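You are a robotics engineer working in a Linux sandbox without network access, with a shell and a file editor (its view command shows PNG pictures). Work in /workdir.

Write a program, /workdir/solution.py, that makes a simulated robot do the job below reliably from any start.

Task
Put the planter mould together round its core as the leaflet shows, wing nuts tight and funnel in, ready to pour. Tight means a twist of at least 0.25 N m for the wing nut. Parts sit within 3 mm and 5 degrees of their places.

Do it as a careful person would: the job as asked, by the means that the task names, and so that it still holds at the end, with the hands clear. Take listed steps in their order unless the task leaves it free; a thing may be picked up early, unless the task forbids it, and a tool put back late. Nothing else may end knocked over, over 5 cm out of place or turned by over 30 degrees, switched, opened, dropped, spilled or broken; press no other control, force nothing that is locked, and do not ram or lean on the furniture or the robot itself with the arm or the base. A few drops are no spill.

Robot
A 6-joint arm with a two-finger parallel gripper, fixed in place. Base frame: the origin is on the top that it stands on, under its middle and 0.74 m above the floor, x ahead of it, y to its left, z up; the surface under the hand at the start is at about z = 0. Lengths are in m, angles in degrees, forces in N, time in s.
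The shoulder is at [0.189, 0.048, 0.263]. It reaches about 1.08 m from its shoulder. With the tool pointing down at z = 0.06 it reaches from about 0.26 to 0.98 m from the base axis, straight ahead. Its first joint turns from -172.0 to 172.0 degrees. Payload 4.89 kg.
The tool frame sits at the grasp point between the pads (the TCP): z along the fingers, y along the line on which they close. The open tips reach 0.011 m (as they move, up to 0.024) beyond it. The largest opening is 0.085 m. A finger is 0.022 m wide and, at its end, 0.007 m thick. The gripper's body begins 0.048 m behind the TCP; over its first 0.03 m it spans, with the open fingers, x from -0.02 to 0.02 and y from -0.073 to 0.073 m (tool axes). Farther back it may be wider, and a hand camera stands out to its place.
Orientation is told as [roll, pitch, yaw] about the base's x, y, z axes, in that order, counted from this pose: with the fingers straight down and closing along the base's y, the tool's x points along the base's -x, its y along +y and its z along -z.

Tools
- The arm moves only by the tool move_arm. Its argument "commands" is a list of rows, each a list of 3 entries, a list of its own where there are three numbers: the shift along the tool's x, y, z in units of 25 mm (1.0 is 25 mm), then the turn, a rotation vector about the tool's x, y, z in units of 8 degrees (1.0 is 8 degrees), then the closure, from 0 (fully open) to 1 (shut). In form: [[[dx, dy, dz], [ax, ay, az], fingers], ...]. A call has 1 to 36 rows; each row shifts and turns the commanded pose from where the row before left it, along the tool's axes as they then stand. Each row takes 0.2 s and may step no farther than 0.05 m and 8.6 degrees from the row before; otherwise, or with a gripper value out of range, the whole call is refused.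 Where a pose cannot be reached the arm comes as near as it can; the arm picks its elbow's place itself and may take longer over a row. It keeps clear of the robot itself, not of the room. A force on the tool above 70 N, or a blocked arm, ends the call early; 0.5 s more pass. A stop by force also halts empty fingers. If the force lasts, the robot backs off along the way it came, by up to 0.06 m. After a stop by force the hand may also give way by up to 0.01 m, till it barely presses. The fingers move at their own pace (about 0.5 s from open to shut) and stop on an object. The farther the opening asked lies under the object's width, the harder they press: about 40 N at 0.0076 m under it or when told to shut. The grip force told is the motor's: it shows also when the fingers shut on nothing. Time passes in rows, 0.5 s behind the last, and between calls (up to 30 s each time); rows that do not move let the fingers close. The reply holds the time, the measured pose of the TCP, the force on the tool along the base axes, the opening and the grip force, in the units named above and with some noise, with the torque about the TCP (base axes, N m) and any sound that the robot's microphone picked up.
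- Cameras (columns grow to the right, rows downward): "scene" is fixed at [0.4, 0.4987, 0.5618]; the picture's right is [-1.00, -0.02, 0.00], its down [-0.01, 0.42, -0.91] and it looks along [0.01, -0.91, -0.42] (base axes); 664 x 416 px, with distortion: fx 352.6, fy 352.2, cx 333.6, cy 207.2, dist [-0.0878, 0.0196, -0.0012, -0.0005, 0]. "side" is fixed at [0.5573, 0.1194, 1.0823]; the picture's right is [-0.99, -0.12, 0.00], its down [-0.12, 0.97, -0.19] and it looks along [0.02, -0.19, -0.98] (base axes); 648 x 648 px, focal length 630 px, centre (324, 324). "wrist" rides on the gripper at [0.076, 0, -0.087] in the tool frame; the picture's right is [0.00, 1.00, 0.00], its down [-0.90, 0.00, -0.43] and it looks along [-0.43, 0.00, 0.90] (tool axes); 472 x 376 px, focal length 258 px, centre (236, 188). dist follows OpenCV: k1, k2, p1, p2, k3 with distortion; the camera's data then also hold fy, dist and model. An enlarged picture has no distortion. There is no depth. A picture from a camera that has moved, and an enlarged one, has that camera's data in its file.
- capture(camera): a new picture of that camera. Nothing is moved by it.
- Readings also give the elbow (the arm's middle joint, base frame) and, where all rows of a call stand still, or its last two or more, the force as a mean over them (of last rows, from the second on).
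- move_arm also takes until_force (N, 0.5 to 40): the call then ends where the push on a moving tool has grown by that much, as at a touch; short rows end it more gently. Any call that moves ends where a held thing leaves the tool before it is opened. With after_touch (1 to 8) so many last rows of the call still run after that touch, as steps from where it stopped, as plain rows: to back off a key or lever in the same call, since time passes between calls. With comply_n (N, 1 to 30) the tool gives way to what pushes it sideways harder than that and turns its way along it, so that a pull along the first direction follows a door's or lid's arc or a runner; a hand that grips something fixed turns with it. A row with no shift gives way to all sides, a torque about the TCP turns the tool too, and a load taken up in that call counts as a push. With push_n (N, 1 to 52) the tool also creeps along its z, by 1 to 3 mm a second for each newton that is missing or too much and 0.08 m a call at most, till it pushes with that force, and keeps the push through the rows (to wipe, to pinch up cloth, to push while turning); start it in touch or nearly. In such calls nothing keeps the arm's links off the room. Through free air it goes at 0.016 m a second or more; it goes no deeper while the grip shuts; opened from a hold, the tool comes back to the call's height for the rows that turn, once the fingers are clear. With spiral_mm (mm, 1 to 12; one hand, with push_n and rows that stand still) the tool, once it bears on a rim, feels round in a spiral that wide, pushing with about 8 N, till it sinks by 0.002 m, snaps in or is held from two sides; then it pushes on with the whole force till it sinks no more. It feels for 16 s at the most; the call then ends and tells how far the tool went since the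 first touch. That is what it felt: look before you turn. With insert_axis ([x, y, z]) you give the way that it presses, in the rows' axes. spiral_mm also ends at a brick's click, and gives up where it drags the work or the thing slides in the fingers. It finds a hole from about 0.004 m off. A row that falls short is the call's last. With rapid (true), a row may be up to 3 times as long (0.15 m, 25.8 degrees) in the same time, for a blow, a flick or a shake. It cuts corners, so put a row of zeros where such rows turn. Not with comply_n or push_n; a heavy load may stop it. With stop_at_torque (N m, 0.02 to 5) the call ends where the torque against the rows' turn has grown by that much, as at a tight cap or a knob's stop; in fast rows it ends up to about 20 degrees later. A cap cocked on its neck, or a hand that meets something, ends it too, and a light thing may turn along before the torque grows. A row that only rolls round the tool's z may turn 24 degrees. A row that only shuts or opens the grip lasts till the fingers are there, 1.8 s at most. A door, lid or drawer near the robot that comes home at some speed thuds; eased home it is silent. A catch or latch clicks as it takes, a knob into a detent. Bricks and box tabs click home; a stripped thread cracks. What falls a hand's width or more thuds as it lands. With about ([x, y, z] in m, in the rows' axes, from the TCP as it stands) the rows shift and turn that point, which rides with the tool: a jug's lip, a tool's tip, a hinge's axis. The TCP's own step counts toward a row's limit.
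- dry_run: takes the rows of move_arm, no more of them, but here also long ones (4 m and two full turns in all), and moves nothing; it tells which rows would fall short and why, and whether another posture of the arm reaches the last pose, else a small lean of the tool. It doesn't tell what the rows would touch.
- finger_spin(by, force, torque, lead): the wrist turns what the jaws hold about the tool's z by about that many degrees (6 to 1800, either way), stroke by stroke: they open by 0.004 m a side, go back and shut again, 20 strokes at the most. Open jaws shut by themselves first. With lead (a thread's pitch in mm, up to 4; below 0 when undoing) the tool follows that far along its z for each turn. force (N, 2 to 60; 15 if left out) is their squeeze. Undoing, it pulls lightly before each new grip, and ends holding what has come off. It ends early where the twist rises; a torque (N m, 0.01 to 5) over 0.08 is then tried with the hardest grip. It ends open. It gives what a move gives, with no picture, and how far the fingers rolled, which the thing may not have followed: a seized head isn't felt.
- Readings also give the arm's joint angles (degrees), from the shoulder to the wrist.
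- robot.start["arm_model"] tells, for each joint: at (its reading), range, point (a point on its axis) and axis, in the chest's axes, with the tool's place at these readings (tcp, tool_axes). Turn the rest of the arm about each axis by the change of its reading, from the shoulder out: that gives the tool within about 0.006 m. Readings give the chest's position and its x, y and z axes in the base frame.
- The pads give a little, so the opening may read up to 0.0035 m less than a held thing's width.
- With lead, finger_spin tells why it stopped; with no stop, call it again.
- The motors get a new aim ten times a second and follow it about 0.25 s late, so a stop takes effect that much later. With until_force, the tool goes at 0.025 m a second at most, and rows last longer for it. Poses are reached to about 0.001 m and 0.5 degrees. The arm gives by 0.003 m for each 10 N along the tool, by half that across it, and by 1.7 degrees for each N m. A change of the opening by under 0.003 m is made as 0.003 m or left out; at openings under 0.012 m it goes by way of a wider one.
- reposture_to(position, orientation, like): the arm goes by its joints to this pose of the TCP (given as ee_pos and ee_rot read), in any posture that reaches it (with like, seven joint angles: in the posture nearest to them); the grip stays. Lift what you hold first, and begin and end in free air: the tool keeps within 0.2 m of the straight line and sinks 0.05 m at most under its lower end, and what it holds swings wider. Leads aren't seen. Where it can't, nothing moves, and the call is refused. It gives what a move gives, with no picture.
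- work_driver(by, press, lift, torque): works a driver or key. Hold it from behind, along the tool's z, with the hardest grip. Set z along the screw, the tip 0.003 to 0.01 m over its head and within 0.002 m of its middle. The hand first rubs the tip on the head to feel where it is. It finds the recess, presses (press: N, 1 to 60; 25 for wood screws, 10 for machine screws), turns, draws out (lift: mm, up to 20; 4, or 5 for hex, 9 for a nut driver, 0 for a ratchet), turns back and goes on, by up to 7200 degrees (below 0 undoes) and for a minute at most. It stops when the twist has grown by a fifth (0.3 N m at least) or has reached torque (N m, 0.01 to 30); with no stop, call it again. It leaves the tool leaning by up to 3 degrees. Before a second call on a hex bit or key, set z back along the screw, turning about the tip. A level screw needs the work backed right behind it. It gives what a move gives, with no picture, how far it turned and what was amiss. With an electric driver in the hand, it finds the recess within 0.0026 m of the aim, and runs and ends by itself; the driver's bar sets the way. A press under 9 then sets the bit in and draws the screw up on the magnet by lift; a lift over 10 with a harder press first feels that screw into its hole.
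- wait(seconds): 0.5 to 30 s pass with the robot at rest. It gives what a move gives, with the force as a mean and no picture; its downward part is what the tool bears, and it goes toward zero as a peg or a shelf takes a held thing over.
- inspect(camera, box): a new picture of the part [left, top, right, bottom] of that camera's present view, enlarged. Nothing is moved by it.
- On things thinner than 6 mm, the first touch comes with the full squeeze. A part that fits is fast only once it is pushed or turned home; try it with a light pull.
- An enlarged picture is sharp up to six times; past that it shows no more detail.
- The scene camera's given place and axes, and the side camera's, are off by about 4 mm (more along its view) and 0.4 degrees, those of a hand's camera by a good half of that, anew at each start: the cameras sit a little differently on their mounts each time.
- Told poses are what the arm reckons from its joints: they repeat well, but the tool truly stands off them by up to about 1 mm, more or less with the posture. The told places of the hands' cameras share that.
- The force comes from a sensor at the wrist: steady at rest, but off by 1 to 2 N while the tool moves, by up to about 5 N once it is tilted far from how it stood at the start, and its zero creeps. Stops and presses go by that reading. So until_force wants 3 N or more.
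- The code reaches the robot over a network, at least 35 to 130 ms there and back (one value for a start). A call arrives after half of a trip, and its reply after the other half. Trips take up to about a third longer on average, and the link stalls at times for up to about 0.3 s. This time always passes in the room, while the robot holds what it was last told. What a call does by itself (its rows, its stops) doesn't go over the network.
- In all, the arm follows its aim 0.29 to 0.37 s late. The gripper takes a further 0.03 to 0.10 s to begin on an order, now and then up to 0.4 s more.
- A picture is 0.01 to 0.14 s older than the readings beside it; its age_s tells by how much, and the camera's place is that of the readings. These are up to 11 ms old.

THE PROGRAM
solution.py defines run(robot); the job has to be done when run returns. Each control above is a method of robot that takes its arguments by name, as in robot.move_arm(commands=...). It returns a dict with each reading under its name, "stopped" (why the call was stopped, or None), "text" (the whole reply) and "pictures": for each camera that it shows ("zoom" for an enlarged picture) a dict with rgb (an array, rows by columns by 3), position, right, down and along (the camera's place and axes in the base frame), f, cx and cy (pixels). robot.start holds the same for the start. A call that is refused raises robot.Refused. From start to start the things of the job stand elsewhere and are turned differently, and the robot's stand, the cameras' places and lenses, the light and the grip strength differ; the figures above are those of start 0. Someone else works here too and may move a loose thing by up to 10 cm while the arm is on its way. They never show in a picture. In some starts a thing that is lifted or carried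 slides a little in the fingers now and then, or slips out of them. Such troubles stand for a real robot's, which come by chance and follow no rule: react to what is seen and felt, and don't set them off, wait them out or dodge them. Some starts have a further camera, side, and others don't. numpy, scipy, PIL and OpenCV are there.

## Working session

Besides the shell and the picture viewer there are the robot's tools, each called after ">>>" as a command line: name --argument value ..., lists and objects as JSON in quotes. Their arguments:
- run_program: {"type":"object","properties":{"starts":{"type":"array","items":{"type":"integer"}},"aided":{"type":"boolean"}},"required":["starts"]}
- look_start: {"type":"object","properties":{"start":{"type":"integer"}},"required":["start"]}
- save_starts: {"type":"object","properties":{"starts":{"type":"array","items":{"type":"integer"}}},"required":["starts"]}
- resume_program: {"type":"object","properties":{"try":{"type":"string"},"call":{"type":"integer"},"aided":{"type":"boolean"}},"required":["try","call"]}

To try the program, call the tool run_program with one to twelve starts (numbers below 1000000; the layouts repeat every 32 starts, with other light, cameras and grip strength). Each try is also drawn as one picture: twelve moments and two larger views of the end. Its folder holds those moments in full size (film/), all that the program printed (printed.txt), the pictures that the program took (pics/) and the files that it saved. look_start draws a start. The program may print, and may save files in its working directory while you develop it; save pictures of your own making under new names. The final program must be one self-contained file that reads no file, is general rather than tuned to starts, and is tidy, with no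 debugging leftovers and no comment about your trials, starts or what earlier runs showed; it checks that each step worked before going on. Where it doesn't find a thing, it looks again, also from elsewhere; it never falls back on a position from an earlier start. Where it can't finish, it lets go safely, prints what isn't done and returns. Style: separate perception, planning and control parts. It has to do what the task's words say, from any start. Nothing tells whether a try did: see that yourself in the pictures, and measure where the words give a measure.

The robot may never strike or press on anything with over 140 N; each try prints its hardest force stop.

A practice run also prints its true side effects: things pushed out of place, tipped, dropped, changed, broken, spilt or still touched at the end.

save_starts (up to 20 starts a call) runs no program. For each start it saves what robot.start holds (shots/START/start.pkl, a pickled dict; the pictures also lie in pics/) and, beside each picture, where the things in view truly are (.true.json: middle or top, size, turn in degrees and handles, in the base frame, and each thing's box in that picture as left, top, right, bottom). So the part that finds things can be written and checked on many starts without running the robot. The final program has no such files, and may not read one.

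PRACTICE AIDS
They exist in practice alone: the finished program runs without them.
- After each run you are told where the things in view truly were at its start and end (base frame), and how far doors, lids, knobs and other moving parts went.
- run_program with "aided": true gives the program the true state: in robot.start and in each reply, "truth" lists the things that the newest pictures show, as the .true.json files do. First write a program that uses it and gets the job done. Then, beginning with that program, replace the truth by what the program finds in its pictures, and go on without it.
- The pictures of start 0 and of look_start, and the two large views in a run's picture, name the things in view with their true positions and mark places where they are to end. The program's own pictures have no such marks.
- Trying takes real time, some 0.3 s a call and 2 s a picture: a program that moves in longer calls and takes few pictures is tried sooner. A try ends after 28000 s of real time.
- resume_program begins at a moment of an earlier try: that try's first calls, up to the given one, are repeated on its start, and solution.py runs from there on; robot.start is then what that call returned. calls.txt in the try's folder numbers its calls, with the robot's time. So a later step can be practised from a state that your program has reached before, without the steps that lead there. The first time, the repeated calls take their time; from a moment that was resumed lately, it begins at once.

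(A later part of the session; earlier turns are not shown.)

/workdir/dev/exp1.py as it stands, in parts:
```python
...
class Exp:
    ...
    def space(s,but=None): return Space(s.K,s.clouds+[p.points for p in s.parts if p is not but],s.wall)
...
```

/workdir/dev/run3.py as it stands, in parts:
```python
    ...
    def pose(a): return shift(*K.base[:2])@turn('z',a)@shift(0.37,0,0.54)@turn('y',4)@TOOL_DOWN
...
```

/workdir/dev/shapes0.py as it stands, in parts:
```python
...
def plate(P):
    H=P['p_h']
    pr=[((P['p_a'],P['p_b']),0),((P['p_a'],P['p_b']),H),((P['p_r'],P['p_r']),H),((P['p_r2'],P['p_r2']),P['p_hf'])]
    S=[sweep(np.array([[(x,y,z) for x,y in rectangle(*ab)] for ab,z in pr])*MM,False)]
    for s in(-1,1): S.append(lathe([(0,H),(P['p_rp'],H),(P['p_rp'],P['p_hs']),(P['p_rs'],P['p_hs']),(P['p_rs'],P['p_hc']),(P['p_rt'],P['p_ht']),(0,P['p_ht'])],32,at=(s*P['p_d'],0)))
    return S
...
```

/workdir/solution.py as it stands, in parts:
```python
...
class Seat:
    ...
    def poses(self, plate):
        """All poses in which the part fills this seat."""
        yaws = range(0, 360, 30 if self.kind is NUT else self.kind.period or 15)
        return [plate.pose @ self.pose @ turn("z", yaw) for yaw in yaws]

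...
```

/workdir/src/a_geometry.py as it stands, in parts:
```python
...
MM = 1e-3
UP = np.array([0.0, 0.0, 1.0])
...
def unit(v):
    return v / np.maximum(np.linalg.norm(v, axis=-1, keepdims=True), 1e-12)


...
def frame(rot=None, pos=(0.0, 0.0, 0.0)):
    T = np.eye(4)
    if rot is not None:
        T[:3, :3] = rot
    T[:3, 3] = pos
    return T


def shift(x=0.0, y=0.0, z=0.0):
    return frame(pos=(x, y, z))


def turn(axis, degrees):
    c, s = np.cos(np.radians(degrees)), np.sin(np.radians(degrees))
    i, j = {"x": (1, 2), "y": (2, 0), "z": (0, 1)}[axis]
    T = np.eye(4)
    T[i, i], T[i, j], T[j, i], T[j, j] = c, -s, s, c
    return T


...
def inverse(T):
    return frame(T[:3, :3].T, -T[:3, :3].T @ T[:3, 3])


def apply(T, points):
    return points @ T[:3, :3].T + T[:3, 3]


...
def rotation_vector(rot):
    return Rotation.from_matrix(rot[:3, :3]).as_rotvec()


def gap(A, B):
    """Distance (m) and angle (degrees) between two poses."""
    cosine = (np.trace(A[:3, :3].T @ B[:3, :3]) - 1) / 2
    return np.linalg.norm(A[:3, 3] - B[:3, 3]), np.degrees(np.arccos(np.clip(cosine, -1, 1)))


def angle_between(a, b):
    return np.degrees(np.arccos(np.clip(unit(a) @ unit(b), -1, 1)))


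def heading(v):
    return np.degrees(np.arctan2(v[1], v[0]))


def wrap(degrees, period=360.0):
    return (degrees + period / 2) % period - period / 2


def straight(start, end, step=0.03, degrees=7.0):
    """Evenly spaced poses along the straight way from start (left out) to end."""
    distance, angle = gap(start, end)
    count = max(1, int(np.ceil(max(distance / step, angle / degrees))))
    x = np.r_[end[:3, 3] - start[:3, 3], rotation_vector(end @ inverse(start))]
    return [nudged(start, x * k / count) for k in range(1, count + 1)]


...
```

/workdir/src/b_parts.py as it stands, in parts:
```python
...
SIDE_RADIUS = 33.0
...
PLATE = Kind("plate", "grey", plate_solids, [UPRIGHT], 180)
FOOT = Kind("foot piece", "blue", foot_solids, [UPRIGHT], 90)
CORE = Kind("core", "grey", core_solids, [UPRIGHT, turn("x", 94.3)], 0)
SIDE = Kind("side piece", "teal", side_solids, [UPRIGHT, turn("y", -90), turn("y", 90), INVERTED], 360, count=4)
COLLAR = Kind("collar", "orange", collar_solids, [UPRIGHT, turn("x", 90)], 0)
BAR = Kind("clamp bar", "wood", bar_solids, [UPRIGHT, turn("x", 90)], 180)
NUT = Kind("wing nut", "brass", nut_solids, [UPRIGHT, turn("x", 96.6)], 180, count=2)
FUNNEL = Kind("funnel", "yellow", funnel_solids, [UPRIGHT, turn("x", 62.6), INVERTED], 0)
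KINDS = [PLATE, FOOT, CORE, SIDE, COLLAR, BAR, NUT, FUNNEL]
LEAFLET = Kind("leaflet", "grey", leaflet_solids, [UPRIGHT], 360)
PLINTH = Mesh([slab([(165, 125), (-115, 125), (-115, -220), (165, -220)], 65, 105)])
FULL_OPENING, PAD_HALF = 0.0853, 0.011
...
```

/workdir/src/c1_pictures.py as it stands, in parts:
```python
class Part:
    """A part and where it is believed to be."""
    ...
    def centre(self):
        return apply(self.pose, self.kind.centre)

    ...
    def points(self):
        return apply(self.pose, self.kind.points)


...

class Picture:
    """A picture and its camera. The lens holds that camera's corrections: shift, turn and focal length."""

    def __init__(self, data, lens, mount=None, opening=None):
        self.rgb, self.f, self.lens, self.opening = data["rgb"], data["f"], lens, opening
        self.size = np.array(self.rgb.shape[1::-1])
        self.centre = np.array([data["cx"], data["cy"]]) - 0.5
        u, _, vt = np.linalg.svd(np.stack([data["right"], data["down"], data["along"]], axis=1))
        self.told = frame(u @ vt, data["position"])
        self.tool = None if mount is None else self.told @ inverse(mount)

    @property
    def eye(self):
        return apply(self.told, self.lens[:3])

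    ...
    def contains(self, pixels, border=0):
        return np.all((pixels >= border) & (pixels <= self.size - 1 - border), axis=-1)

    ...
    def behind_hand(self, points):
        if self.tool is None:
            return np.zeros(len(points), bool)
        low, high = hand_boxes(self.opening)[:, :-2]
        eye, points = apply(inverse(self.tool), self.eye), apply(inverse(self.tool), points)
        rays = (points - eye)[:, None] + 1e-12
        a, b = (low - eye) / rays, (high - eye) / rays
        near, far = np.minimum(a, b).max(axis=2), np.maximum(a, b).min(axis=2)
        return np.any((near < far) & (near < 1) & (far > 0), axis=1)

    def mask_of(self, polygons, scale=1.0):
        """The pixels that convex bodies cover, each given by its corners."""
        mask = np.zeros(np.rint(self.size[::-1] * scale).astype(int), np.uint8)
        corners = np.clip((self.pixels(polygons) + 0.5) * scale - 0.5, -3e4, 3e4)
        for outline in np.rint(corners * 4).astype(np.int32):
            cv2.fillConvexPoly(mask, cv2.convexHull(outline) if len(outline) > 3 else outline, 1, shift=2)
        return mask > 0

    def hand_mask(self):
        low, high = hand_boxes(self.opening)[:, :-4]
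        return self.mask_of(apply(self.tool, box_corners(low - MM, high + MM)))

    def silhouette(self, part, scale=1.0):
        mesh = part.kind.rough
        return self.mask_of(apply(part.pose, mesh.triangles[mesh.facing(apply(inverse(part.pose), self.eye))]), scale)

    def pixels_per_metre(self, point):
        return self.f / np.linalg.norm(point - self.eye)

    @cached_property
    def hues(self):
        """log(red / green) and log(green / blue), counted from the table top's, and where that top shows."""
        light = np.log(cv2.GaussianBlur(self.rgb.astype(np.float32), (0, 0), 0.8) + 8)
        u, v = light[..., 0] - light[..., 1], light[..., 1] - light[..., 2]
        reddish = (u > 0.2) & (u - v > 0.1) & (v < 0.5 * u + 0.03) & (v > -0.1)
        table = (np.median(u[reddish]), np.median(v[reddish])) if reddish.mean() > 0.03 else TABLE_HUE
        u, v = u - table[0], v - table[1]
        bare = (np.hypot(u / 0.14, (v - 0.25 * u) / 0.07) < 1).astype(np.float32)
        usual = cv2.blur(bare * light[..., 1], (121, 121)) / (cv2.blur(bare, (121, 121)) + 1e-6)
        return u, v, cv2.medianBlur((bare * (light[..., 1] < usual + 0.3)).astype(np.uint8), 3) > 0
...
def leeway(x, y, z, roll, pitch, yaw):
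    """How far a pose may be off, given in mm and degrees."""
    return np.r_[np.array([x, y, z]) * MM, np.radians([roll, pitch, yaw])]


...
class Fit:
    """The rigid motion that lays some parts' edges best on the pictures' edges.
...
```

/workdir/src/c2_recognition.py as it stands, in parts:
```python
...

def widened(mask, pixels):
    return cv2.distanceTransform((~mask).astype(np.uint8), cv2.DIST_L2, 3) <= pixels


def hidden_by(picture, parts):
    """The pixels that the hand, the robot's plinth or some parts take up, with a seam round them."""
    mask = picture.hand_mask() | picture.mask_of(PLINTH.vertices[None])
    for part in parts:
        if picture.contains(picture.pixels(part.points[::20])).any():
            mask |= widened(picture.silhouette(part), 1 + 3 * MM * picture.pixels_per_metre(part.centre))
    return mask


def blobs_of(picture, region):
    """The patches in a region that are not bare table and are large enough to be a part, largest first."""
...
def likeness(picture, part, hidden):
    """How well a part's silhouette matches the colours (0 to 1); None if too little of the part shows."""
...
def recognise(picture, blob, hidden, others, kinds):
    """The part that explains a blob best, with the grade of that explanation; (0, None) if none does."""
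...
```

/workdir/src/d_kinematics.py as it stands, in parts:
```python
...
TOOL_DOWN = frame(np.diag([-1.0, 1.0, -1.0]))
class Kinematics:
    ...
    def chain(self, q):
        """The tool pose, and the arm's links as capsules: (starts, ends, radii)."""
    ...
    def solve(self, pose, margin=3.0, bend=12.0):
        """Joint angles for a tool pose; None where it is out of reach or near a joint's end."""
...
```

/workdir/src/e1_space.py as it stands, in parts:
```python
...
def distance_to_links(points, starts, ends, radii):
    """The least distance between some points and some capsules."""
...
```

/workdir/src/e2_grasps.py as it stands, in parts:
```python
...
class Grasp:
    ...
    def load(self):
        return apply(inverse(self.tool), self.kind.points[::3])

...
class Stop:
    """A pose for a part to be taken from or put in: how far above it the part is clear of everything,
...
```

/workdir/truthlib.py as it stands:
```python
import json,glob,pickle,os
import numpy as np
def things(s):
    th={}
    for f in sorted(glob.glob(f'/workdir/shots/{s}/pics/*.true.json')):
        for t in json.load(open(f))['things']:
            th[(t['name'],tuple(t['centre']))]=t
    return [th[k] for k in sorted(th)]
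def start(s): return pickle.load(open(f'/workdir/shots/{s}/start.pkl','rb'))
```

View /workdir/start0/pics/000_side.png

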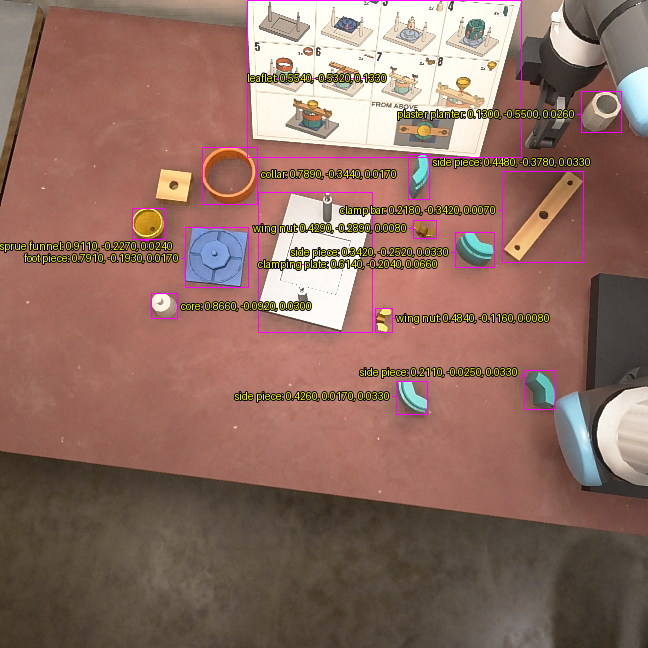

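```bash
cd /workdir && python3 -c "
from truthlib import *
from collections import Counter
c=Counter()
for s in range(32):
    c.update(set(t['name'] for t in things(s)))
print(c)
for t in things(0): print(t['name'],t['centre'],t['size'],t.get('yaw'),t.get('tilt'),t.get('foot_top_z'))
"; cat runs/017_start0/calls.txt | head -20; ls runs/017_start0 runs/017_start0/pics | head -60
```

```text
Counter({'clamp bar': 32, 'foot piece': 32, 'core': 32, 'collar': 32, 'clamping plate': 32, 'sprue funnel': 32, 'wing nut': 32, 'side piece': 32, 'leaflet': 18, 'funnel rest': 13, 'plaster planter': 1})
clamp bar [0.218, -0.342, 0.007] [0.196, 0.034, 0.014] 57.0 0 [0.0, 0.014]
clamping plate [0.614, -0.204, 0.066] [0.22, 0.15, 0.133] 82.0 0 [0.0, 0.133]
collar [0.789, -0.344, 0.017] [0.096, 0.096, 0.034] -177.0 0 [0.0, 0.034]
core [0.866, -0.092, 0.03] [0.038, 0.038, 0.06] -7.0 0 [0.0, 0.06]
foot piece [0.791, -0.193, 0.017] [0.1, 0.1, 0.033] -179.0 0 [0.0, 0.033]
leaflet [0.554, -0.532, 0.133] [0.42, 0.193, 0.265] -178.0 0 [0.0, 0.265]
plaster planter [0.13, -0.55, 0.026] [0.054, 0.054, 0.052] 180.0 0 [0.0, 0.052]
side piece [0.211, -0.025, 0.033] [0.046, 0.046, 0.066] 162.0 0 [0.0, 0.066]
side piece [0.342, -0.252, 0.033] [0.046, 0.046, 0.066] 16.0 0 [0.0, 0.066]
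side piece [0.426, 0.017, 0.033] [0.046, 0.046, 0.066] 2.0 0 [0.0, 0.066]
side piece [0.448, -0.378, 0.033] [0.046, 0.046, 0.066] 126.0 0 [0.0, 0.066]
sprue funnel [0.911, -0.227, 0.024] [0.052, 0.052, 0.048] 151.0 0 [0.0, 0.048]
wing nut [0.429, -0.289, 0.008] [0.042, 0.019, 0.023] -22.0 97 [-0.003, 0.019]
wing nut [0.484, -0.116, 0.008] [0.042, 0.019, 0.023] -96.0 97 [-0.003, 0.019]
1 0.1 s capture
2 2.9 s move_arm
3 3.0 s capture
4 5.1 s move_arm
5 5.2 s capture
6 8.6 s move_arm
7 8.7 s capture
8 10.8 s move_arm
9 10.9 s capture
10 13.8 s move_arm
11 13.9 s inspect
12 16.2 s move_arm
13 16.2 s inspect
14 17.5 s move_arm
15 17.6 s inspect
16 23.1 s move_arm
17 23.2 s inspect
18 25.1 s move_arm
19 25.1 s inspect
20 28.4 s move_arm
runs/017_start0:
calls.txt
film
film.png
log.txt
o001_survey.pkl
o002_survey.pkl
o003_survey.pkl
o004_survey.pkl
o005_calib.pkl
o006_calib.pkl
o007_calib.pkl
o008_calib.pkl
o009_calib.pkl
o010_calib.pkl
o011_calib.pkl
o012_calib.pkl
o013_calib.pkl
o014_calib.pkl
o015_calib.pkl
o016_calib.pkl
o017_calib.pkl
o018_calib.pkl
o019_calib.pkl
pics
printed.txt
solution.py
truth.pkl

runs/017_start0/pics:
000_scene.json
000_scene.png
000_side.json
000_side.png
000_wrist.json
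000_wrist.png
001_wrist.json
001_wrist.png
003_wrist.json
003_wrist.png
006_wrist.json
006_wrist.png
008_wrist.json
008_wrist.png
011_wrist.json
011_wrist.png
013_zoom.json
013_zoom.png
016_zoom.json
016_zoom.png
018_zoom.json
018_zoom.png
021_zoom.json
021_zoom.png
023_zoom.json
023_zoom.png
026_zoom.json
026_zoom.png
028_zoom.json
028_zoom.png
```

View /workdir/v.png

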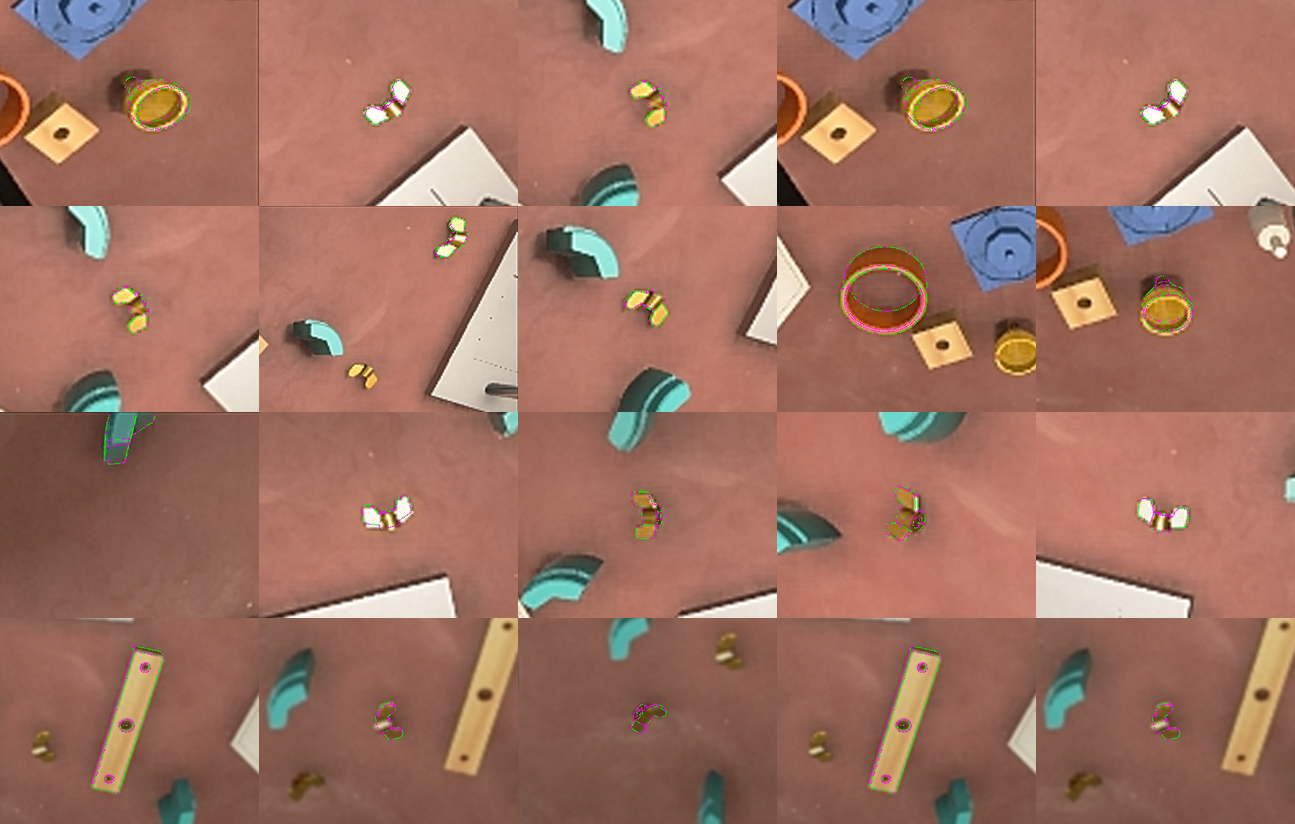

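```bash
cd /workdir && df -h . | tail -1; du -sh runs; grep -E "fit|^[a-z]" runs/012_start0/log.txt | awk '/fit/{printf "%s:%s ",$3,$4; next}{printf "\n%s | ",$0}' | cut -c1-260; echo; grep -E "insert|short|after" runs/012_start0/log.txt | cut -c1-230 | head -20; python3 -c "
import pickle
s=pickle.load(open('shots/0/start.pkl','rb')); print(s['arm_model']['range'], s.keys())"; cat runs/017_start0/pics/013_zoom.json
```

```text
/dev/vda        252G  2.0G   80G   3% /
452M	runs

calib 0.92776886035313 [-0.64 -0.12 -0.55  0.    0.    0.61] [ 0.5  -1.72 -3.57 -3.26 -2.17 -2.2  -7.21] | 
foot piece slant 0 final True | look:0.87 between:0.86 held:0.87 mould:0.97 held:0.86 mould:0.97 held:0.85 mould:0.97 placed:0.87 
core slant 0 final True | look:0.93 between:0.93 held:0.88 mould:0.88 held:0.88 mould:0.86 held:0.86 mould:0.87 placed:0.83 
side piece slant 0 final True | look:0.91 between:0.93 held:0.92 mould:0.87 held:0.90 mould:0.88 placed:0.92 
side piece slant 30 final False | look:0.97 between:0.97 held:0.95 held:0.97 held:0.95 placed:0.96 
side piece slant 0 final True | look:0.95 between:0.95 held:0.91 mould:0.90 held:0.87 mould:0.89 held:0.90 mould:0.90 placed:0.95 
side piece slant 0 final True | look:0.96 between:0.97 held:0.87 mould:0.88 held:0.88 mould:0.84 held:0.88 mould:0.82 placed:0.93 
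side piece slant 0 final True | look:0.97 between:0.92 held:0.89 mould:0.88 held:0.90 mould:0.91 held:0.91 mould:0.90 placed:0.90 
collar slant 0 final True | look:0.97 between:0.95 held:0.90 mould:0.84 held:0.88 mould:0.88 placed:0.96 
clamp bar slant 0 final True | look:0.93 between:0.94 held:0.94 mould:0.83 held:0.92 mould:0.82 held:0.92 mould:0.83 placed:0.90 
wing nut slant 97 final False | look:0.81 between:0.79 held:0.74 held:0.74 held:0.73 placed:0.62 
wing nut slant 43 final False | look:0.54 between:0.64 held:0.68 held:0.69 held:0.70 placed:0.71 
wing nut slant 0 final True | look:0.52 between:0.53 held:0.54 mould:0.90 held:0.53 mould:0.90 held:0.55 mould:0.91 

  insert  off [-0.17  0.17  0.54  0.02  0.14  0.16] F [0.1 0.  2. ] T [-0.11  0.    0.05] w 50.0 []
  short [-0.04 -0.03 -0.31 -0.21 -0.1   0.17] dF [ 1.1 -0.1  3.3]
  insert  off [-0.12  0.93  1.37 -0.09 -0.13 -0.08] F [-1.   1.   5.3] T [-0.02  0.02  0.01] w 11.5 []
  short [ 0.07  0.67  0.33 -0.18 -0.06  0.01] dF [-1.   1.3  6.2]
  insert  off [-0.22  1.5   0.44 -0.07  0.25  0.14] F [-1.3  0.1  2.4] T [ 0.02 -0.1   0.  ] w 18.9 []
  short [-0.75  1.68 -0.2  -0.07  0.04 -0.06] dF [-0.8  0.1  3.5]
  insert  off [-0.59  1.3  -0.63 -0.2   0.08 -0.09] F [-0.1 -1.3  1.2] T [ 0.15 -0.03 -0.09] w 19.1 []
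  short [-0.45 -0.43 -1.22 -0.14  0.16 -0.13] dF [0.5 0.1 0.7]
  insert  off [-0.04  1.34  0.31  0.19 -0.28 -0.02] F [-0.7  0.2  1.1] T [-0.02 -0.04 -0.01] w 18.9 []
  short [-0.13  0.96 -0.44  0.37 -0.13 -0.22] dF [-0.1  0.7  2.6]
  insert  off [-0.03  1.7   0.04  0.09  0.02  0.09] F [-1.1 -0.3  1.5] T [ 0.08 -0.05  0.02] w 18.9 []
  short [ 1.68  0.23 -1.01 -0.26 -0.26  0.06] dF [0.4 0.4 2.6]
  insert  off [ 0.09  1.92  0.37  0.01 -0.07 -0.15] F [-0.5 -0.2  0.1] T [ 0.06 -0.06  0.  ] w 18.9 []
  short [-0.24  0.88 -0.91 -0.18  0.02 -0.23] dF [ 0.3 -0.3  1.4]
  insert  off [-0.65  0.51  0.12  0.44  0.03  0.15] F [-0.8 -0.1  2.9] T [ 0.04 -0.04  0.01] w 6.1 []
  short [ 0.66 -0.13 -0.31  0.15  0.06  0.07] dF [-0.3  0.4  3.4]
  insert  off [-0.25  1.53  0.81 -0.2  -0.12  0.25] F [0.6 0.6 4.2] T [-0.35 -0.1   0.08] w 34.0 []
  short [-0.48  1.12  0.43 -0.17  0.02  0.1 ] dF [1.4 0.8 4.7]
  insert  off [-1.16  1.82  0.27  0.15 -0.24  0.23] F [-1.1  0.   0.5] T [ 0.   -0.17  0.01] w 42.0 []
  short [-0.27 -0.07 -1.3  -0.18  0.05  0.19] dF [-0.4  0.2  0.5]
[[-170.0, 170.0], [-95.0, 112.0], [0.0, 0.0], [2.0, 164.0], [-66.0, 273.0], [-170.0, 170.0], [-175.0, 175.0]] dict_keys(['stopped', 'text', 'time_s', 'ee_pos', 'ee_rot', 'ft_force', 'torque', 'width', 'grip_force', 'joint angles', 'elbow', 'chest position', 'chest axes', 'pictures', 'arm_model'])
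{"position": [0.4999, -0.1627, 0.525], "right": [0.3419, 0.9398, -0.0032], "down": [0.8505, -0.3079, 0.4263], "along": [0.3996, -0.1485, -0.9046], "f": 881.3, "cx": 242.8, "cy": 386.3, "age_s": 0.024}
```

```bash
cd /workdir && python3 - <<'E'
import re
def sub(f,a,b):
    s=open(f).read(); assert s.count(a)==1,(f,a,s.count(a)); open(f,'w').write(s.replace(a,b))
f='src/c1_pictures.py'
sub(f,'''        self.tool = None if mount is None else self.told @ inverse(mount)
''','''        self.tool, self.covers = self.told @ inverse(mount), {}
''')
sub(f,'def __init__(self, data, lens, mount=None, opening=None):','def __init__(self, data, lens, mount, opening):')
sub(f,'''        if self.tool is None:
            return np.zeros(len(points), bool)
''','')
sub(f,'''    def hand_mask(self):
''','''    @cached_property
    def hand_mask(self):
''')
sub(f,'''    def pixels_per_metre(self''','''    def cover(self, part):
        """The pixels that a part takes up, with a seam round them."""
        key = part.pose.tobytes()
        if key not in self.covers:
            shows = self.contains(self.pixels(part.points[::20])).any()
            self.covers[key] = shows and widened(self.silhouette(part), 1 + 3 * MM * self.pixels_per_metre(part.centre))
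        return self.covers[key]

    def pixels_per_metre(self''')
sub(f,'''class Picture:
''','''def widened(mask, pixels):
    return cv2.distanceTransform((~mask).astype(np.uint8), cv2.DIST_L2, 3) <= pixels


class Picture:
''')
f='src/c2_recognition.py'
sub(f,'''def widened(mask, pixels):
    return cv2.distanceTransform((~mask).astype(np.uint8), cv2.DIST_L2, 3) <= pixels


''','')
sub(f,'''    """The pixels that the hand, the robot's plinth or some parts take up, with a seam round them."""
    mask = picture.hand_mask() | picture.mask_of(PLINTH.vertices[None])
    for part in parts:
        if picture.contains(picture.pixels(part.points[::20])).any():
            mask |= widened(picture.silhouette(part), 1 + 3 * MM * picture.pixels_per_metre(part.centre))
    return mask
''','''    """The pixels that the hand, the robot's plinth or some parts take up."""
    mask = picture.hand_mask | picture.mask_of(PLINTH.vertices[None])
    for part in parts:
        mask |= picture.cover(part)
    return mask
''')
E
cat > src/c3_world.py <<'E'


# ======================================================================================
# Perception: the map of the table and what is known to be on it
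# ======================================================================================

class Floor:
    """A grid over the table top that tells what has been in view, what is bare and where something unknown stands."""

    CELL, HALF, CLUTTER_HEIGHT = 0.005, 1.3, 0.06

    def __init__(self):
        steps = np.arange(-self.HALF, self.HALF, self.CELL)
        self.cells = np.stack(np.meshgrid(steps, steps, 0.0), axis=-1)[:, :, 0]
        self.seen, self.bare, self.foreign = np.zeros((3, len(steps), len(steps)), bool)
        self.outline = np.zeros((0, 2))

    def cells_of(self, picture, mask):
        pixels = picture.pixels(self.cells).astype(np.float32)
        return cv2.remap(mask.astype(np.uint8), pixels, None, cv2.INTER_NEAREST) > 0

    def at(self, mask, points):
        column, row = np.clip(np.rint((points[:, :2] + self.HALF) / self.CELL), 0, len(mask) - 1).astype(int).T
        return mask[row, column]

    def near(self, point, radius):
        return np.linalg.norm(self.cells[..., :2] - point[:2], axis=2) < radius

    def add_bare(self, picture):
        self.seen |= self.cells_of(picture, ~picture.hand_mask)
        self.bare |= self.cells_of(picture, ~widened(~picture.bare | picture.hand_mask, 1))
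        self.foreign &= ~self.bare
        solid = cv2.morphologyEx(self.bare.astype(np.uint8), cv2.MORPH_OPEN, np.ones((9, 9))) > 0
        if solid.any():
            self.outline = cv2.convexHull(self.cells[solid, :2].astype(np.float32))[:, 0]

    def add_foreign(self, picture, known):
        """Marks what a picture shows besides the known things; a lone patch on ground once bare is a newcomer."""
        self.foreign &= ~self.cells_of(picture, known & ~picture.hand_mask)
        region = self.region(picture) & ~known
        for blob in blobs_of(picture, region):
            cells = self.cells_of(picture, blob)
            if region[widened(blob, 2)].all() and np.sum(cells & ~self.bare) < 0.2 * cells.sum():
                self.bare &= ~cells
            self.foreign |= cells & ~self.bare

    def inside(self, margin):
        """The cells that lie some way inside the table's outline."""
        mask = np.zeros(self.bare.shape, np.uint8)
        if len(self.outline):
            cv2.fillConvexPoly(mask, np.rint((self.outline + self.HALF) / self.CELL).astype(np.int32), 1)
        return ~widened(mask == 0, margin / self.CELL)

    def region(self, picture):
        """The pixels in which something on the table may show."""
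        cells = self.cells[self.inside(0.012) & self.cells_of(picture, np.ones_like(picture.bare))]
        if len(cells) < 3:
            return np.zeros_like(picture.bare)
        corners = cv2.convexHull(cells[:, :2].astype(np.float32))[:, 0]
        return picture.mask_of(np.c_[corners, np.zeros(len(corners))][None])

    @property
    def occupied(self):
        return cv2.morphologyEx(self.foreign.astype(np.uint8), cv2.MORPH_OPEN, np.ones((3, 3))) > 0

    @property
    def frontier(self):
        """Where the table may go on, though no picture has shown it."""
        return widened(self.inside(0.03), 0.1 / self.CELL) & ~widened(self.seen, 2)

    def clutter(self):
        """Points that fill the room above whatever is unknown."""
        occupied = self.occupied
        top, sides = self.cells[::2, ::2][occupied[::2, ::2]], self.cells[occupied & widened(~occupied, 1)]
        return np.vstack([top + self.CLUTTER_HEIGHT * UP] + [sides + z * UP for z in np.linspace(0.01, self.CLUTTER_HEIGHT, 6)])

    def leaflet(self):
        """The leaflet stands where a straight edge of its width parts bare table from hidden table; None if nowhere."""
        left, top, width, height = cv2.boundingRect(self.bare.astype(np.uint8))
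        window = np.s_[top:top + height, left:left + width]
        bare, hidden = (mask[window].astype(np.float32) for mask in (self.bare, self.inside(0.01) & ~self.bare))
        half, best = LEAFLET.mesh.vertices[:, 0].max(), (0.7, None)
        steps = np.arange(-50, 51) * self.CELL
        for yaw in range(0, 360, 3):
            x, y, _ = apply(turn("z", -yaw), np.stack(np.meshgrid(steps, steps, 0.0), axis=-1)[:, :, 0]).transpose(2, 0, 1)
            along, beside = np.abs(x) < half, np.abs(np.abs(x) - half - 0.012) < 0.012
            front, flanks, edge, back = (mask / mask.sum() for mask in (
                along & (np.abs(y + 0.01) < 0.01), beside & (np.abs(y - 0.012) < 0.012),
                along & (np.abs(y - 0.01) < 0.01), along & (np.abs(y - 0.07) < 0.05)))
            match = cv2.filter2D(bare, -1, 0.35 * front + 0.2 * flanks) + cv2.filter2D(hidden, -1, 0.2 * edge + 0.25 * back)
            _, peak, _, (column, row) = cv2.minMaxLoc(match)
            if peak > best[0]:
                best = (peak, Part(LEAFLET, shift(*self.cells[window][row, column]) @ turn("z", yaw)))
        return best[1]

    def wall(self, leaflet):
        """The table's edge behind the leaflet, as (normal, offset); it runs square to the longest true edge seen."""
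        corners, beyond = cv2.approxPolyDP(self.outline, 0.008, True)[:, 0], ~widened(~self.seen, 4)
        edges = sorted(zip(corners, np.roll(corners, 1, axis=0)),
                       key=lambda edge: -np.linalg.norm(edge[1] - edge[0]) * self.at(beyond, np.linspace(*edge)).mean())
        skews = [wrap(heading(b - a) - heading(leaflet.pose[:3, 1]), 90) for a, b in edges[:3]]
        normal = (turn("z", next((skew for skew in skews if abs(skew) < 10), 0)) @ leaflet.pose)[:3, 1]
        return normal, np.max(leaflet.points @ normal)


class World:
    """What is known to stand on the table: the leaflet, the plate with what is seated on it, and the loose parts."""

    def __init__(self):
        self.floor, self.wall = Floor(), (np.array([1.0, 0.0, 0.0]), 9.0)
        self.leaflet, self.plate, self.plate_lost = None, None, True
        self.seated, self.loose = [], []

    @property
    def mould(self):
        if self.plate is None:
            return []
        return [self.plate] + [Part(kind, self.plate.pose @ pose) for kind, pose in self.seated]

    @property
    def scattered(self):
        return [part for part in (self.leaflet, *self.loose) if part is not None]

    def things(self, but=None):
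        return [part for part in self.scattered + self.mould if part is not but]

    def clouds(self, but=None):
        return [self.floor.clutter()] + [part.points for part in self.things(but)]

    def place_leaflet(self, pictures):
        self.leaflet = self.leaflet or self.floor.leaflet()
        if self.leaflet:
            self.leaflet.pose = Fit([self.leaflet], pictures, leeway(8, 6, 0, 0, 0, 1.5), self.loose).poses[0]
            self.wall = self.floor.wall(self.leaflet)

    def observe(self, eyes):
        """Takes a picture: forgets the parts that are gone from their places, and names what is not yet explained."""
        picture = eyes.wide()
        self.floor.add_bare(picture)
        self.loose = [part for part in self.loose if not self._gone(picture, part)]
        self.plate_lost = self.plate_lost or self._gone(picture, self.plate)
        for blob in blobs_of(picture, self.floor.region(picture) & ~hidden_by(picture, self._sure())):
            if np.sum(blob & ~hidden_by(picture, self._sure())) > 0.3 * blob.sum():
                self._identify(eyes, picture, blob)
        self.floor.add_foreign(picture, hidden_by(picture, self._sure()))
        return picture

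    def _sure(self):
        return self.scattered if self.plate_lost else self.things()

    def _gone(self, picture, part):
        match = likeness(picture, part, hidden_by(picture, self.things(but=part)))
        return match is not None and match < 0.5

    def _identify(self, eyes, wide, blob):
        pixels = np.argwhere(blob)[:, ::-1]
        picture = eyes.enlarged(pixels, 6 + 0.1 * np.ptp(pixels, axis=0).max())
        ratio = picture.f / wide.f
        placing = np.c_[ratio * np.eye(2), picture.centre - ratio * wide.centre]
        blob = cv2.warpAffine(widened(blob, 2).astype(np.uint8), placing, tuple(picture.size.tolist())) > 0
        for _ in range(4):
            hidden = hidden_by(picture, self._sure())
            rest = sum(blobs_of(picture, blob & ~hidden), np.zeros_like(blob))
            if not rest.any():
                return
            grade, part = recognise(picture, rest, hidden, self._sure(), KINDS[not self.plate_lost:])
            if part is None or grade < (0.3 if part.kind is NUT else 0.45):
                return
            if part.kind is not PLATE:
                self.loose.append(part)
                continue
            if self.plate and gap(self.plate.pose, part.pose)[1] > 90:
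                part.pose = part.pose @ turn("z", 180)
            self.plate, self.plate_lost = part, False
E
cat > src/e3_seats.py <<'E'


# ======================================================================================
# Planning: the leaflet's steps, places to look from and places to set a part down
# ======================================================================================

class Seat:
    """A part's place in the plate's frame (mm), and the height above which the part is clear of the mould."""

    def __init__(self, kind, x, height, entry, yaw=0):
        self.kind, self.entry = kind, (entry - height) * MM
        self.pose = turn("z", yaw) @ shift(x * MM, 0, height * MM)

    def goals(self, plate):
        """All poses in which the part fills this seat."""
        yaws = range(0, 360, 30 if self.kind is NUT else self.kind.period or 15)
        return [Stop(plate.pose @ self.pose @ turn("z", yaw), self.entry, 3 if self.kind is NUT else 180) for yaw in yaws]


def leaflet_steps():
    return [Seat(FOOT, 0, 17, 20),
            Seat(CORE, 0, 39, 50),
            *(Seat(SIDE, SIDE_RADIUS, 25, 99, yaw) for yaw in (45, 135, 225, 315)),
            Seat(COLLAR, 0, 73, 99),
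            Seat(BAR, 0, 107.2, 133),
            *(Seat(NUT, x, 121, 133) for x in (-80, 80)),
            Seat(FUNNEL, 0, 107.6, 121)]


def outlook(base, azimuth):
    """A high pose from which the camera sees a wide sector of the table."""
    return shift(*base[:2]) @ turn("z", azimuth) @ shift(0.37, 0, 0.54) @ turn("y", 4) @ TOOL_DOWN


def viewpoints(space, mount, target, distance, now, rolls=range(-165, 180, 30), used=()):
    """Free tool poses that show a target beside the fingers; best are those that are upright, near by and not used yet."""
    kinematics, found = space.kinematics, []
    for roll, lean, aside in itertools.product(rolls, (0, -20, 20, -35, 35), (0, -20, 20)):
        tool = turn("z", heading(target - kinematics.base)) @ turn("y", lean) @ turn("x", aside) @ turn("z", roll) @ TOOL_DOWN
        camera = tool @ mount
        sight = unit(camera[:3, 2] - 0.2 * camera[:3, 1])
        place = target - camera[:3, 3] - distance * sight
        tool = shift(*place[:2], max(place[2], 0.15)) @ tool
        joints = kinematics.solve(tool, margin=6.0)
        if joints is not None:
            line = target - np.linspace(0.09, distance - 0.05, 12)[:, None] * sight
            cost = angle_between(sight, -UP) + 0.5 * np.hypot(lean, aside) + 0.06 * np.abs(joints - now).sum()
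            cost += 40 * sum(angle_between(eye - target, -sight) < 16 for eye in used)
            cost += 100 * (space.tree.query(line)[0].min() < 0.02 or distance_to_links(
                line, *(column[:5] for column in kinematics.chain(joints)[1])) < 0.02)
            found.append((cost, tool, joints))
    for _, tool, joints in sorted(found, key=lambda entry: entry[0]):
        if min(space.room(joints, FULL_OPENING)) > 0.02:
            yield tool


def free_spots(floor, space, part):
    """A few places on the table, well within reach and far from everything, to set a part down."""
    free = floor.inside(0.06) & ~widened(~floor.bare & ~floor.near(part.centre, part.kind.radius + 0.015), 0.02 / floor.CELL)
    spots = floor.cells[::4, ::4][free[::4, ::4], :2]
    spots = spots[np.abs(np.linalg.norm(spots - space.kinematics.base[:2], axis=1) - 0.55) < 0.17]
    room, chosen = cKDTree(space.cloud[:, :2]).query(spots)[0], []
    for k in np.argsort(0.1 * np.linalg.norm(spots - part.centre[:2], axis=1) - np.minimum(room, 0.16)):
        if room[k] > max(0.06, part.kind.radius + 0.02) and all(np.linalg.norm(spots[k] - spot) > 0.1 for spot in chosen):
            chosen.append(spots[k])
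    return chosen[:3]
E
cat > src/f_arm.py <<'E'


# ======================================================================================
# Control: the arm and its camera
# ======================================================================================

class Mishap(Exception):
    """A step went wrong in a way that looking again and another attempt may put right."""


class Arm:
    """Turns tool poses into rows, and keeps the latest readings. Its aim is the pose last commanded."""

    def __init__(self, robot):
        self.robot, self.offset = robot, np.zeros(3)
        self.read(robot.start)
        self.aim, self.opening = self.pose, FULL_OPENING

    def read(self, reply):
        turned = Rotation.from_euler("xyz", reply["ee_rot"], degrees=True).as_matrix()
        self.pose = frame(turned, self.offset + reply["ee_pos"]) @ TOOL_DOWN
        self.force, self.torque = np.array(reply["ft_force"]), np.array(reply["torque"])
        self.width, self.joints = reply["width"], np.delete(reply["joint angles"], 2)
        return reply["stopped"]

    def follow(self, poses, **options):
        """Goes through the poses, one a row; returns why the arm stopped early, or None."""
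        for first in range(0, len(poses), 36):
            way = [self.aim] + poses[first:first + 36]
            closure = float(np.clip(1 - self.opening / FULL_OPENING, 0, 1))
            steps = [inverse(a) @ b for a, b in zip(way, way[1:])]
            rows = [[(s[:3, 3] / 0.025).tolist(), (np.degrees(rotation_vector(s)) / 8).tolist(), closure] for s in steps]
            stopped = self.read(self.robot.move_arm(commands=rows, **options))
            if not stopped and self._miss(way[-1]) > 4:
                stopped = "the arm fell short"
            if stopped:
                nearest = min((p for a, b in zip(way, way[1:]) for p in straight(a, b, 0.5 * MM, 0.5)), key=self._miss)
                self.aim = nearest if self._miss(nearest) < 1 else self.pose
                return stopped
            self.aim = way[-1]
        return None

    def _miss(self, pose):
        return np.linalg.norm(np.divide(gap(self.pose, pose), (2.5 * MM, 2.0)))

    def go(self, *poses, step=0.02, **options):
        """Goes straight from pose to pose."""
        return self.follow([p for a, b in zip([self.aim, *poses], poses) for p in straight(a, b, step)], **options)

    def travel(self, legs):
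        for leg in legs:
            stopped = self.follow(leg)
            if stopped:
                raise Mishap(f"stopped on the way: {stopped}")
        if self._miss(self.aim) > 0.6:
            self.aim = self.pose

    def grip(self, opening):
        self.opening = opening
        return self.follow([self.aim])

    def rest(self):
        return self.follow([self.aim] * 2)

    def steered(self, pose):
        """The pose to aim at so that the tool, which stands a little off its aim, arrives at the given one."""
        return frame((pose @ inverse(self.pose) @ self.aim)[:3, :3], pose[:3, 3] + self.aim[:3, 3] - self.pose[:3, 3])


class Eyes:
    """Takes pictures with the hand's camera."""

    def __init__(self, robot, arm):
        self.robot, self.arm, self.lens = robot, arm, np.zeros(7)
        self.sample = robot.capture(camera="wrist")["pictures"]["wrist"]
        self.mount = inverse(arm.pose) @ Picture(self.sample, self.lens, np.eye(4), arm.width).told

    def align(self, tools, pictures):
        """Finds the camera's mount, and the offset between the arm's readings and the pictures' told places."""
        terms = np.vstack([np.c_[np.eye(3, 2), tool[:3, :3]] for tool in tools] + [0.1 * np.eye(2, 5)])
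        places = np.concatenate([picture.told[:3, 3] - tool[:3, 3] for tool, picture in zip(tools, pictures)] + [[0, 0]])
        x = np.linalg.lstsq(terms, places, rcond=None)[0]
        turns = Rotation.from_matrix([(inverse(tool) @ picture.told)[:3, :3] for tool, picture in zip(tools, pictures)])
        self.mount = frame(turns.mean().as_matrix(), x[2:])
        self.arm.offset[:2] += x[:2]
        self.arm.aim = shift(*x[:2]) @ self.arm.aim

    def wide(self):
        return self._picture(self.robot.capture(camera="wrist")["pictures"]["wrist"])

    def close(self, points, margin=0.012):
        """A picture enlarged on some points and their surroundings."""
        view = Picture(self.sample, self.lens, self.mount, self.arm.width)
        view.told = self.arm.pose @ self.mount
        return self.enlarged(np.clip(view.pixels(points), 0, view.size), margin * view.pixels_per_metre(points.mean(axis=0)))

    def enlarged(self, pixels, margin):
        whole = np.array(self.sample["rgb"].shape[1::-1])
        share = np.max((np.ptp(pixels, axis=0) + 2 * margin) / whole)
        if share > 0.85:
            return self.wide()
        size = np.rint(whole * max(share, 0.2))
        corner = np.clip(np.rint((pixels.min(axis=0) + pixels.max(axis=0) - size) / 2), 0, whole - size)
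        reply = self.robot.inspect(camera="wrist", box=[int(v) for v in (*corner, *(corner + size))])
        return self._picture(reply["pictures"]["zoom"])

    def _picture(self, data):
        picture = Picture(data, self.lens, self.mount, self.arm.width)
        self.arm.pose = picture.tool
        return picture
E
python3 - <<'E'
import pickle
s=pickle.load(open('/workdir/shots/0/start.pkl','rb')); print(s['joint angles'],type(s['ee_pos']))
E
grep -n "stop" runs/01[3-6]*/log.txt | grep -i STOP | cut -c1-330 | head -5; sed -n 1,40p runs/014_start0/log.txt | cut -c1-220
```

```text
[-69.5, -6.6, 0.0, 113.8, 107.2, 90.1, -69.6] <class 'list'>
runs/013_start0/log.txt:1:['stopped', 'text', 'time_s', 'ee_pos', 'ee_rot', 'ft_force', 'torque', 'width', 'grip_force', 'joint angles', 'elbow', "joints allow a turn about the tool's z of", 'chest position', 'chest axes', 'truth', 'pictures', 'arm_model']
runs/013_start0/log.txt:6:touch z 128.3 off [0. 0. 0. 0. 0. 0.] F [ 0.3 -3.8 -3. ] T [ 0.   -0.01  0.01] w 41.6 STOP stopped in row 15: the force on the tool changed by as much as was asked; the commanded pose now lies on the row's line, as far along as the tool got
runs/013_start0/log.txt:19:stopped in row 15: the force on the tool changed by as much as was asked; the commanded pose now lies on the row's line, as far along as the tool got
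runs/014_start0/log.txt:12:turn z 125.5 yaw -85 off [0. 0. 0. 0. 0. 0.] F [-1.1 -1.4 -0.4] T [-0.02 -0.17  0.01] w 16.4 STOP stopped in row 16: the held thing left the tool; the commanded pose is []
runs/015_start0/log.txt:22:turn z 147.8 yaw 13 off [0. 0. 0. 0. 0. 0.] F [-1.3 -0.8  0.2] T [ 0.03 -0.07 -0.16] w 16.8 STOP stopped in row 13: the torque grew by the amount asked; the commanded  []
open z 126.7 yaw -112 off [-0.1  0.  -0.1  0.   0.   0. ] F [-1.15 -0.4   0.03] T [ 0.   -0.18 -0.01] w 56.1  []
back z 124.9 yaw 68 off [-0.2   0.7  -1.8   0.61  0.18 -0.19] F [-0.3 -0.4 -0.8] T [ 0.03 -0.02  0.01] w 56.1  []
shut z 125.4 yaw 68 off [-0.4   0.1  -1.3   0.52  0.22 -0.2 ] F [-0.63 -3.52 -0.67] T [ 0.11 -0.09  0.  ] w 41.2  []
turn z 125.1 yaw -112 off [ 0.29 -0.4  -0.95 -0.09  0.04 -0.3 ] F [-0.2 -4.5 -0.5] T [-0.22  0.04  0.04] w 41.2  []
open z 125.0 yaw -112 off [ 0.29 -0.4  -1.05 -0.19  0.08 -0.4 ] F [-0.29 -0.56 -0.37] T [ 0.01 -0.02  0.  ] w 56.5  []
back z 125.1 yaw 68 off [ 0.29  0.5  -0.85  0.39  0.16 -0.3 ] F [-0.7 -0.7 -0.3] T [ 0.07 -0.08  0.  ] w 56.5  []
shut z 125.5 yaw 68 off [-0.01 -0.2  -0.45  0.3   0.2  -0.3 ] F [-1.01 -2.77 -0.99] T [-0.17 -0.12  0.01] w 41.2  []
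turn z 125.0 yaw -112 off [-0.42  0.3  -0.3  -0.02  0.22 -0.1 ] F [-0.8 -3.7 -0.3] T [-0.23 -0.09  0.04] w 40.7  []
open z 125.0 yaw -112 off [-0.32  0.9  -0.3   0.43  0.26 -0.2 ] F [-0.51 -1.19 -0.38] T [ 0.08 -0.05 -0.01] w 56.5  []
back z 125.1 yaw 68 off [-0.42  0.8  -0.1   0.61  0.18 -0.19] F [-0.4 -0.7 -0.2] T [ 0.07 -0.04  0.  ] w 56.5  []
shut z 125.6 yaw 68 off [-0.62  0.    0.4   0.34  0.3  -0.3 ] F [-2.77 -2.74 -0.17] T [ 0.04 -0.07 -0.04] w 40.7  []
turn z 125.5 yaw -85 off [0. 0. 0. 0. 0. 0.] F [-1.1 -1.4 -0.4] T [-0.02 -0.17  0.01] w 16.4 STOP stopped in row 16: the held thing left the tool; the commanded pose is []
tight z 125.5 yaw -89 off [ 0.   -0.1   0.   -0.06 -0.02  0.4 ] F [-0.4  -1.22 -0.83] T [ 0.1  -0.04  0.04] w 16.4  []
tight z 125.5 yaw -93 off [-0.1  -0.2   0.   -0.12 -0.04  0.3 ] F [-1.13 -0.85 -0.35] T [ 0.09 -0.15  0.03] w 16.4  []
tight z 125.5 yaw -97 off [-0.1  -0.3   0.   -0.19 -0.06  0.2 ] F [-0.49 -0.98 -0.26] T [ 0.1  -0.04  0.03] w 16.4  []
tight z 125.5 yaw -101 off [-0.1  -0.5   0.    0.06 -0.03  0.2 ] F [-0.59 -0.22 -0.04] T [-0.14 -0.07  0.02] w 16.4  []
tight z 125.5 yaw -105 off [-0.1  -0.5   0.   -0.13 -0.13  0.4 ] F [-1.04 -0.4  -0.83] T [-0.03 -0.1   0.03] w 16.4  []
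tight z 125.5 yaw -109 off [-0.1  -0.5   0.   -0.2  -0.14  0.2 ] F [-0.53 -3.16 -0.25] T [-0.01 -0.07  0.04] w 16.4  []
tight z 125.6 yaw -113 off [-0.4  -0.7   0.1  -0.27 -0.15 -0.  ] F [-0.91 -3.47 -0.28] T [ 0.01 -0.06  0.03] w 16.4  []
tight z 125.6 yaw -117 off [-0.4  -0.8   0.1  -0.34 -0.16  0.1 ] F [-0.6  -3.2  -0.45] T [-0.01 -0.01  0.03] w 16.4  []
open z 125.5 yaw -117 off [-0.4  -0.3   0.   -0.25 -0.2   0.1 ] F [-0.46 -1.11 -0.55] T [ 0.07 -0.05 -0.01] w 55.6  []
```

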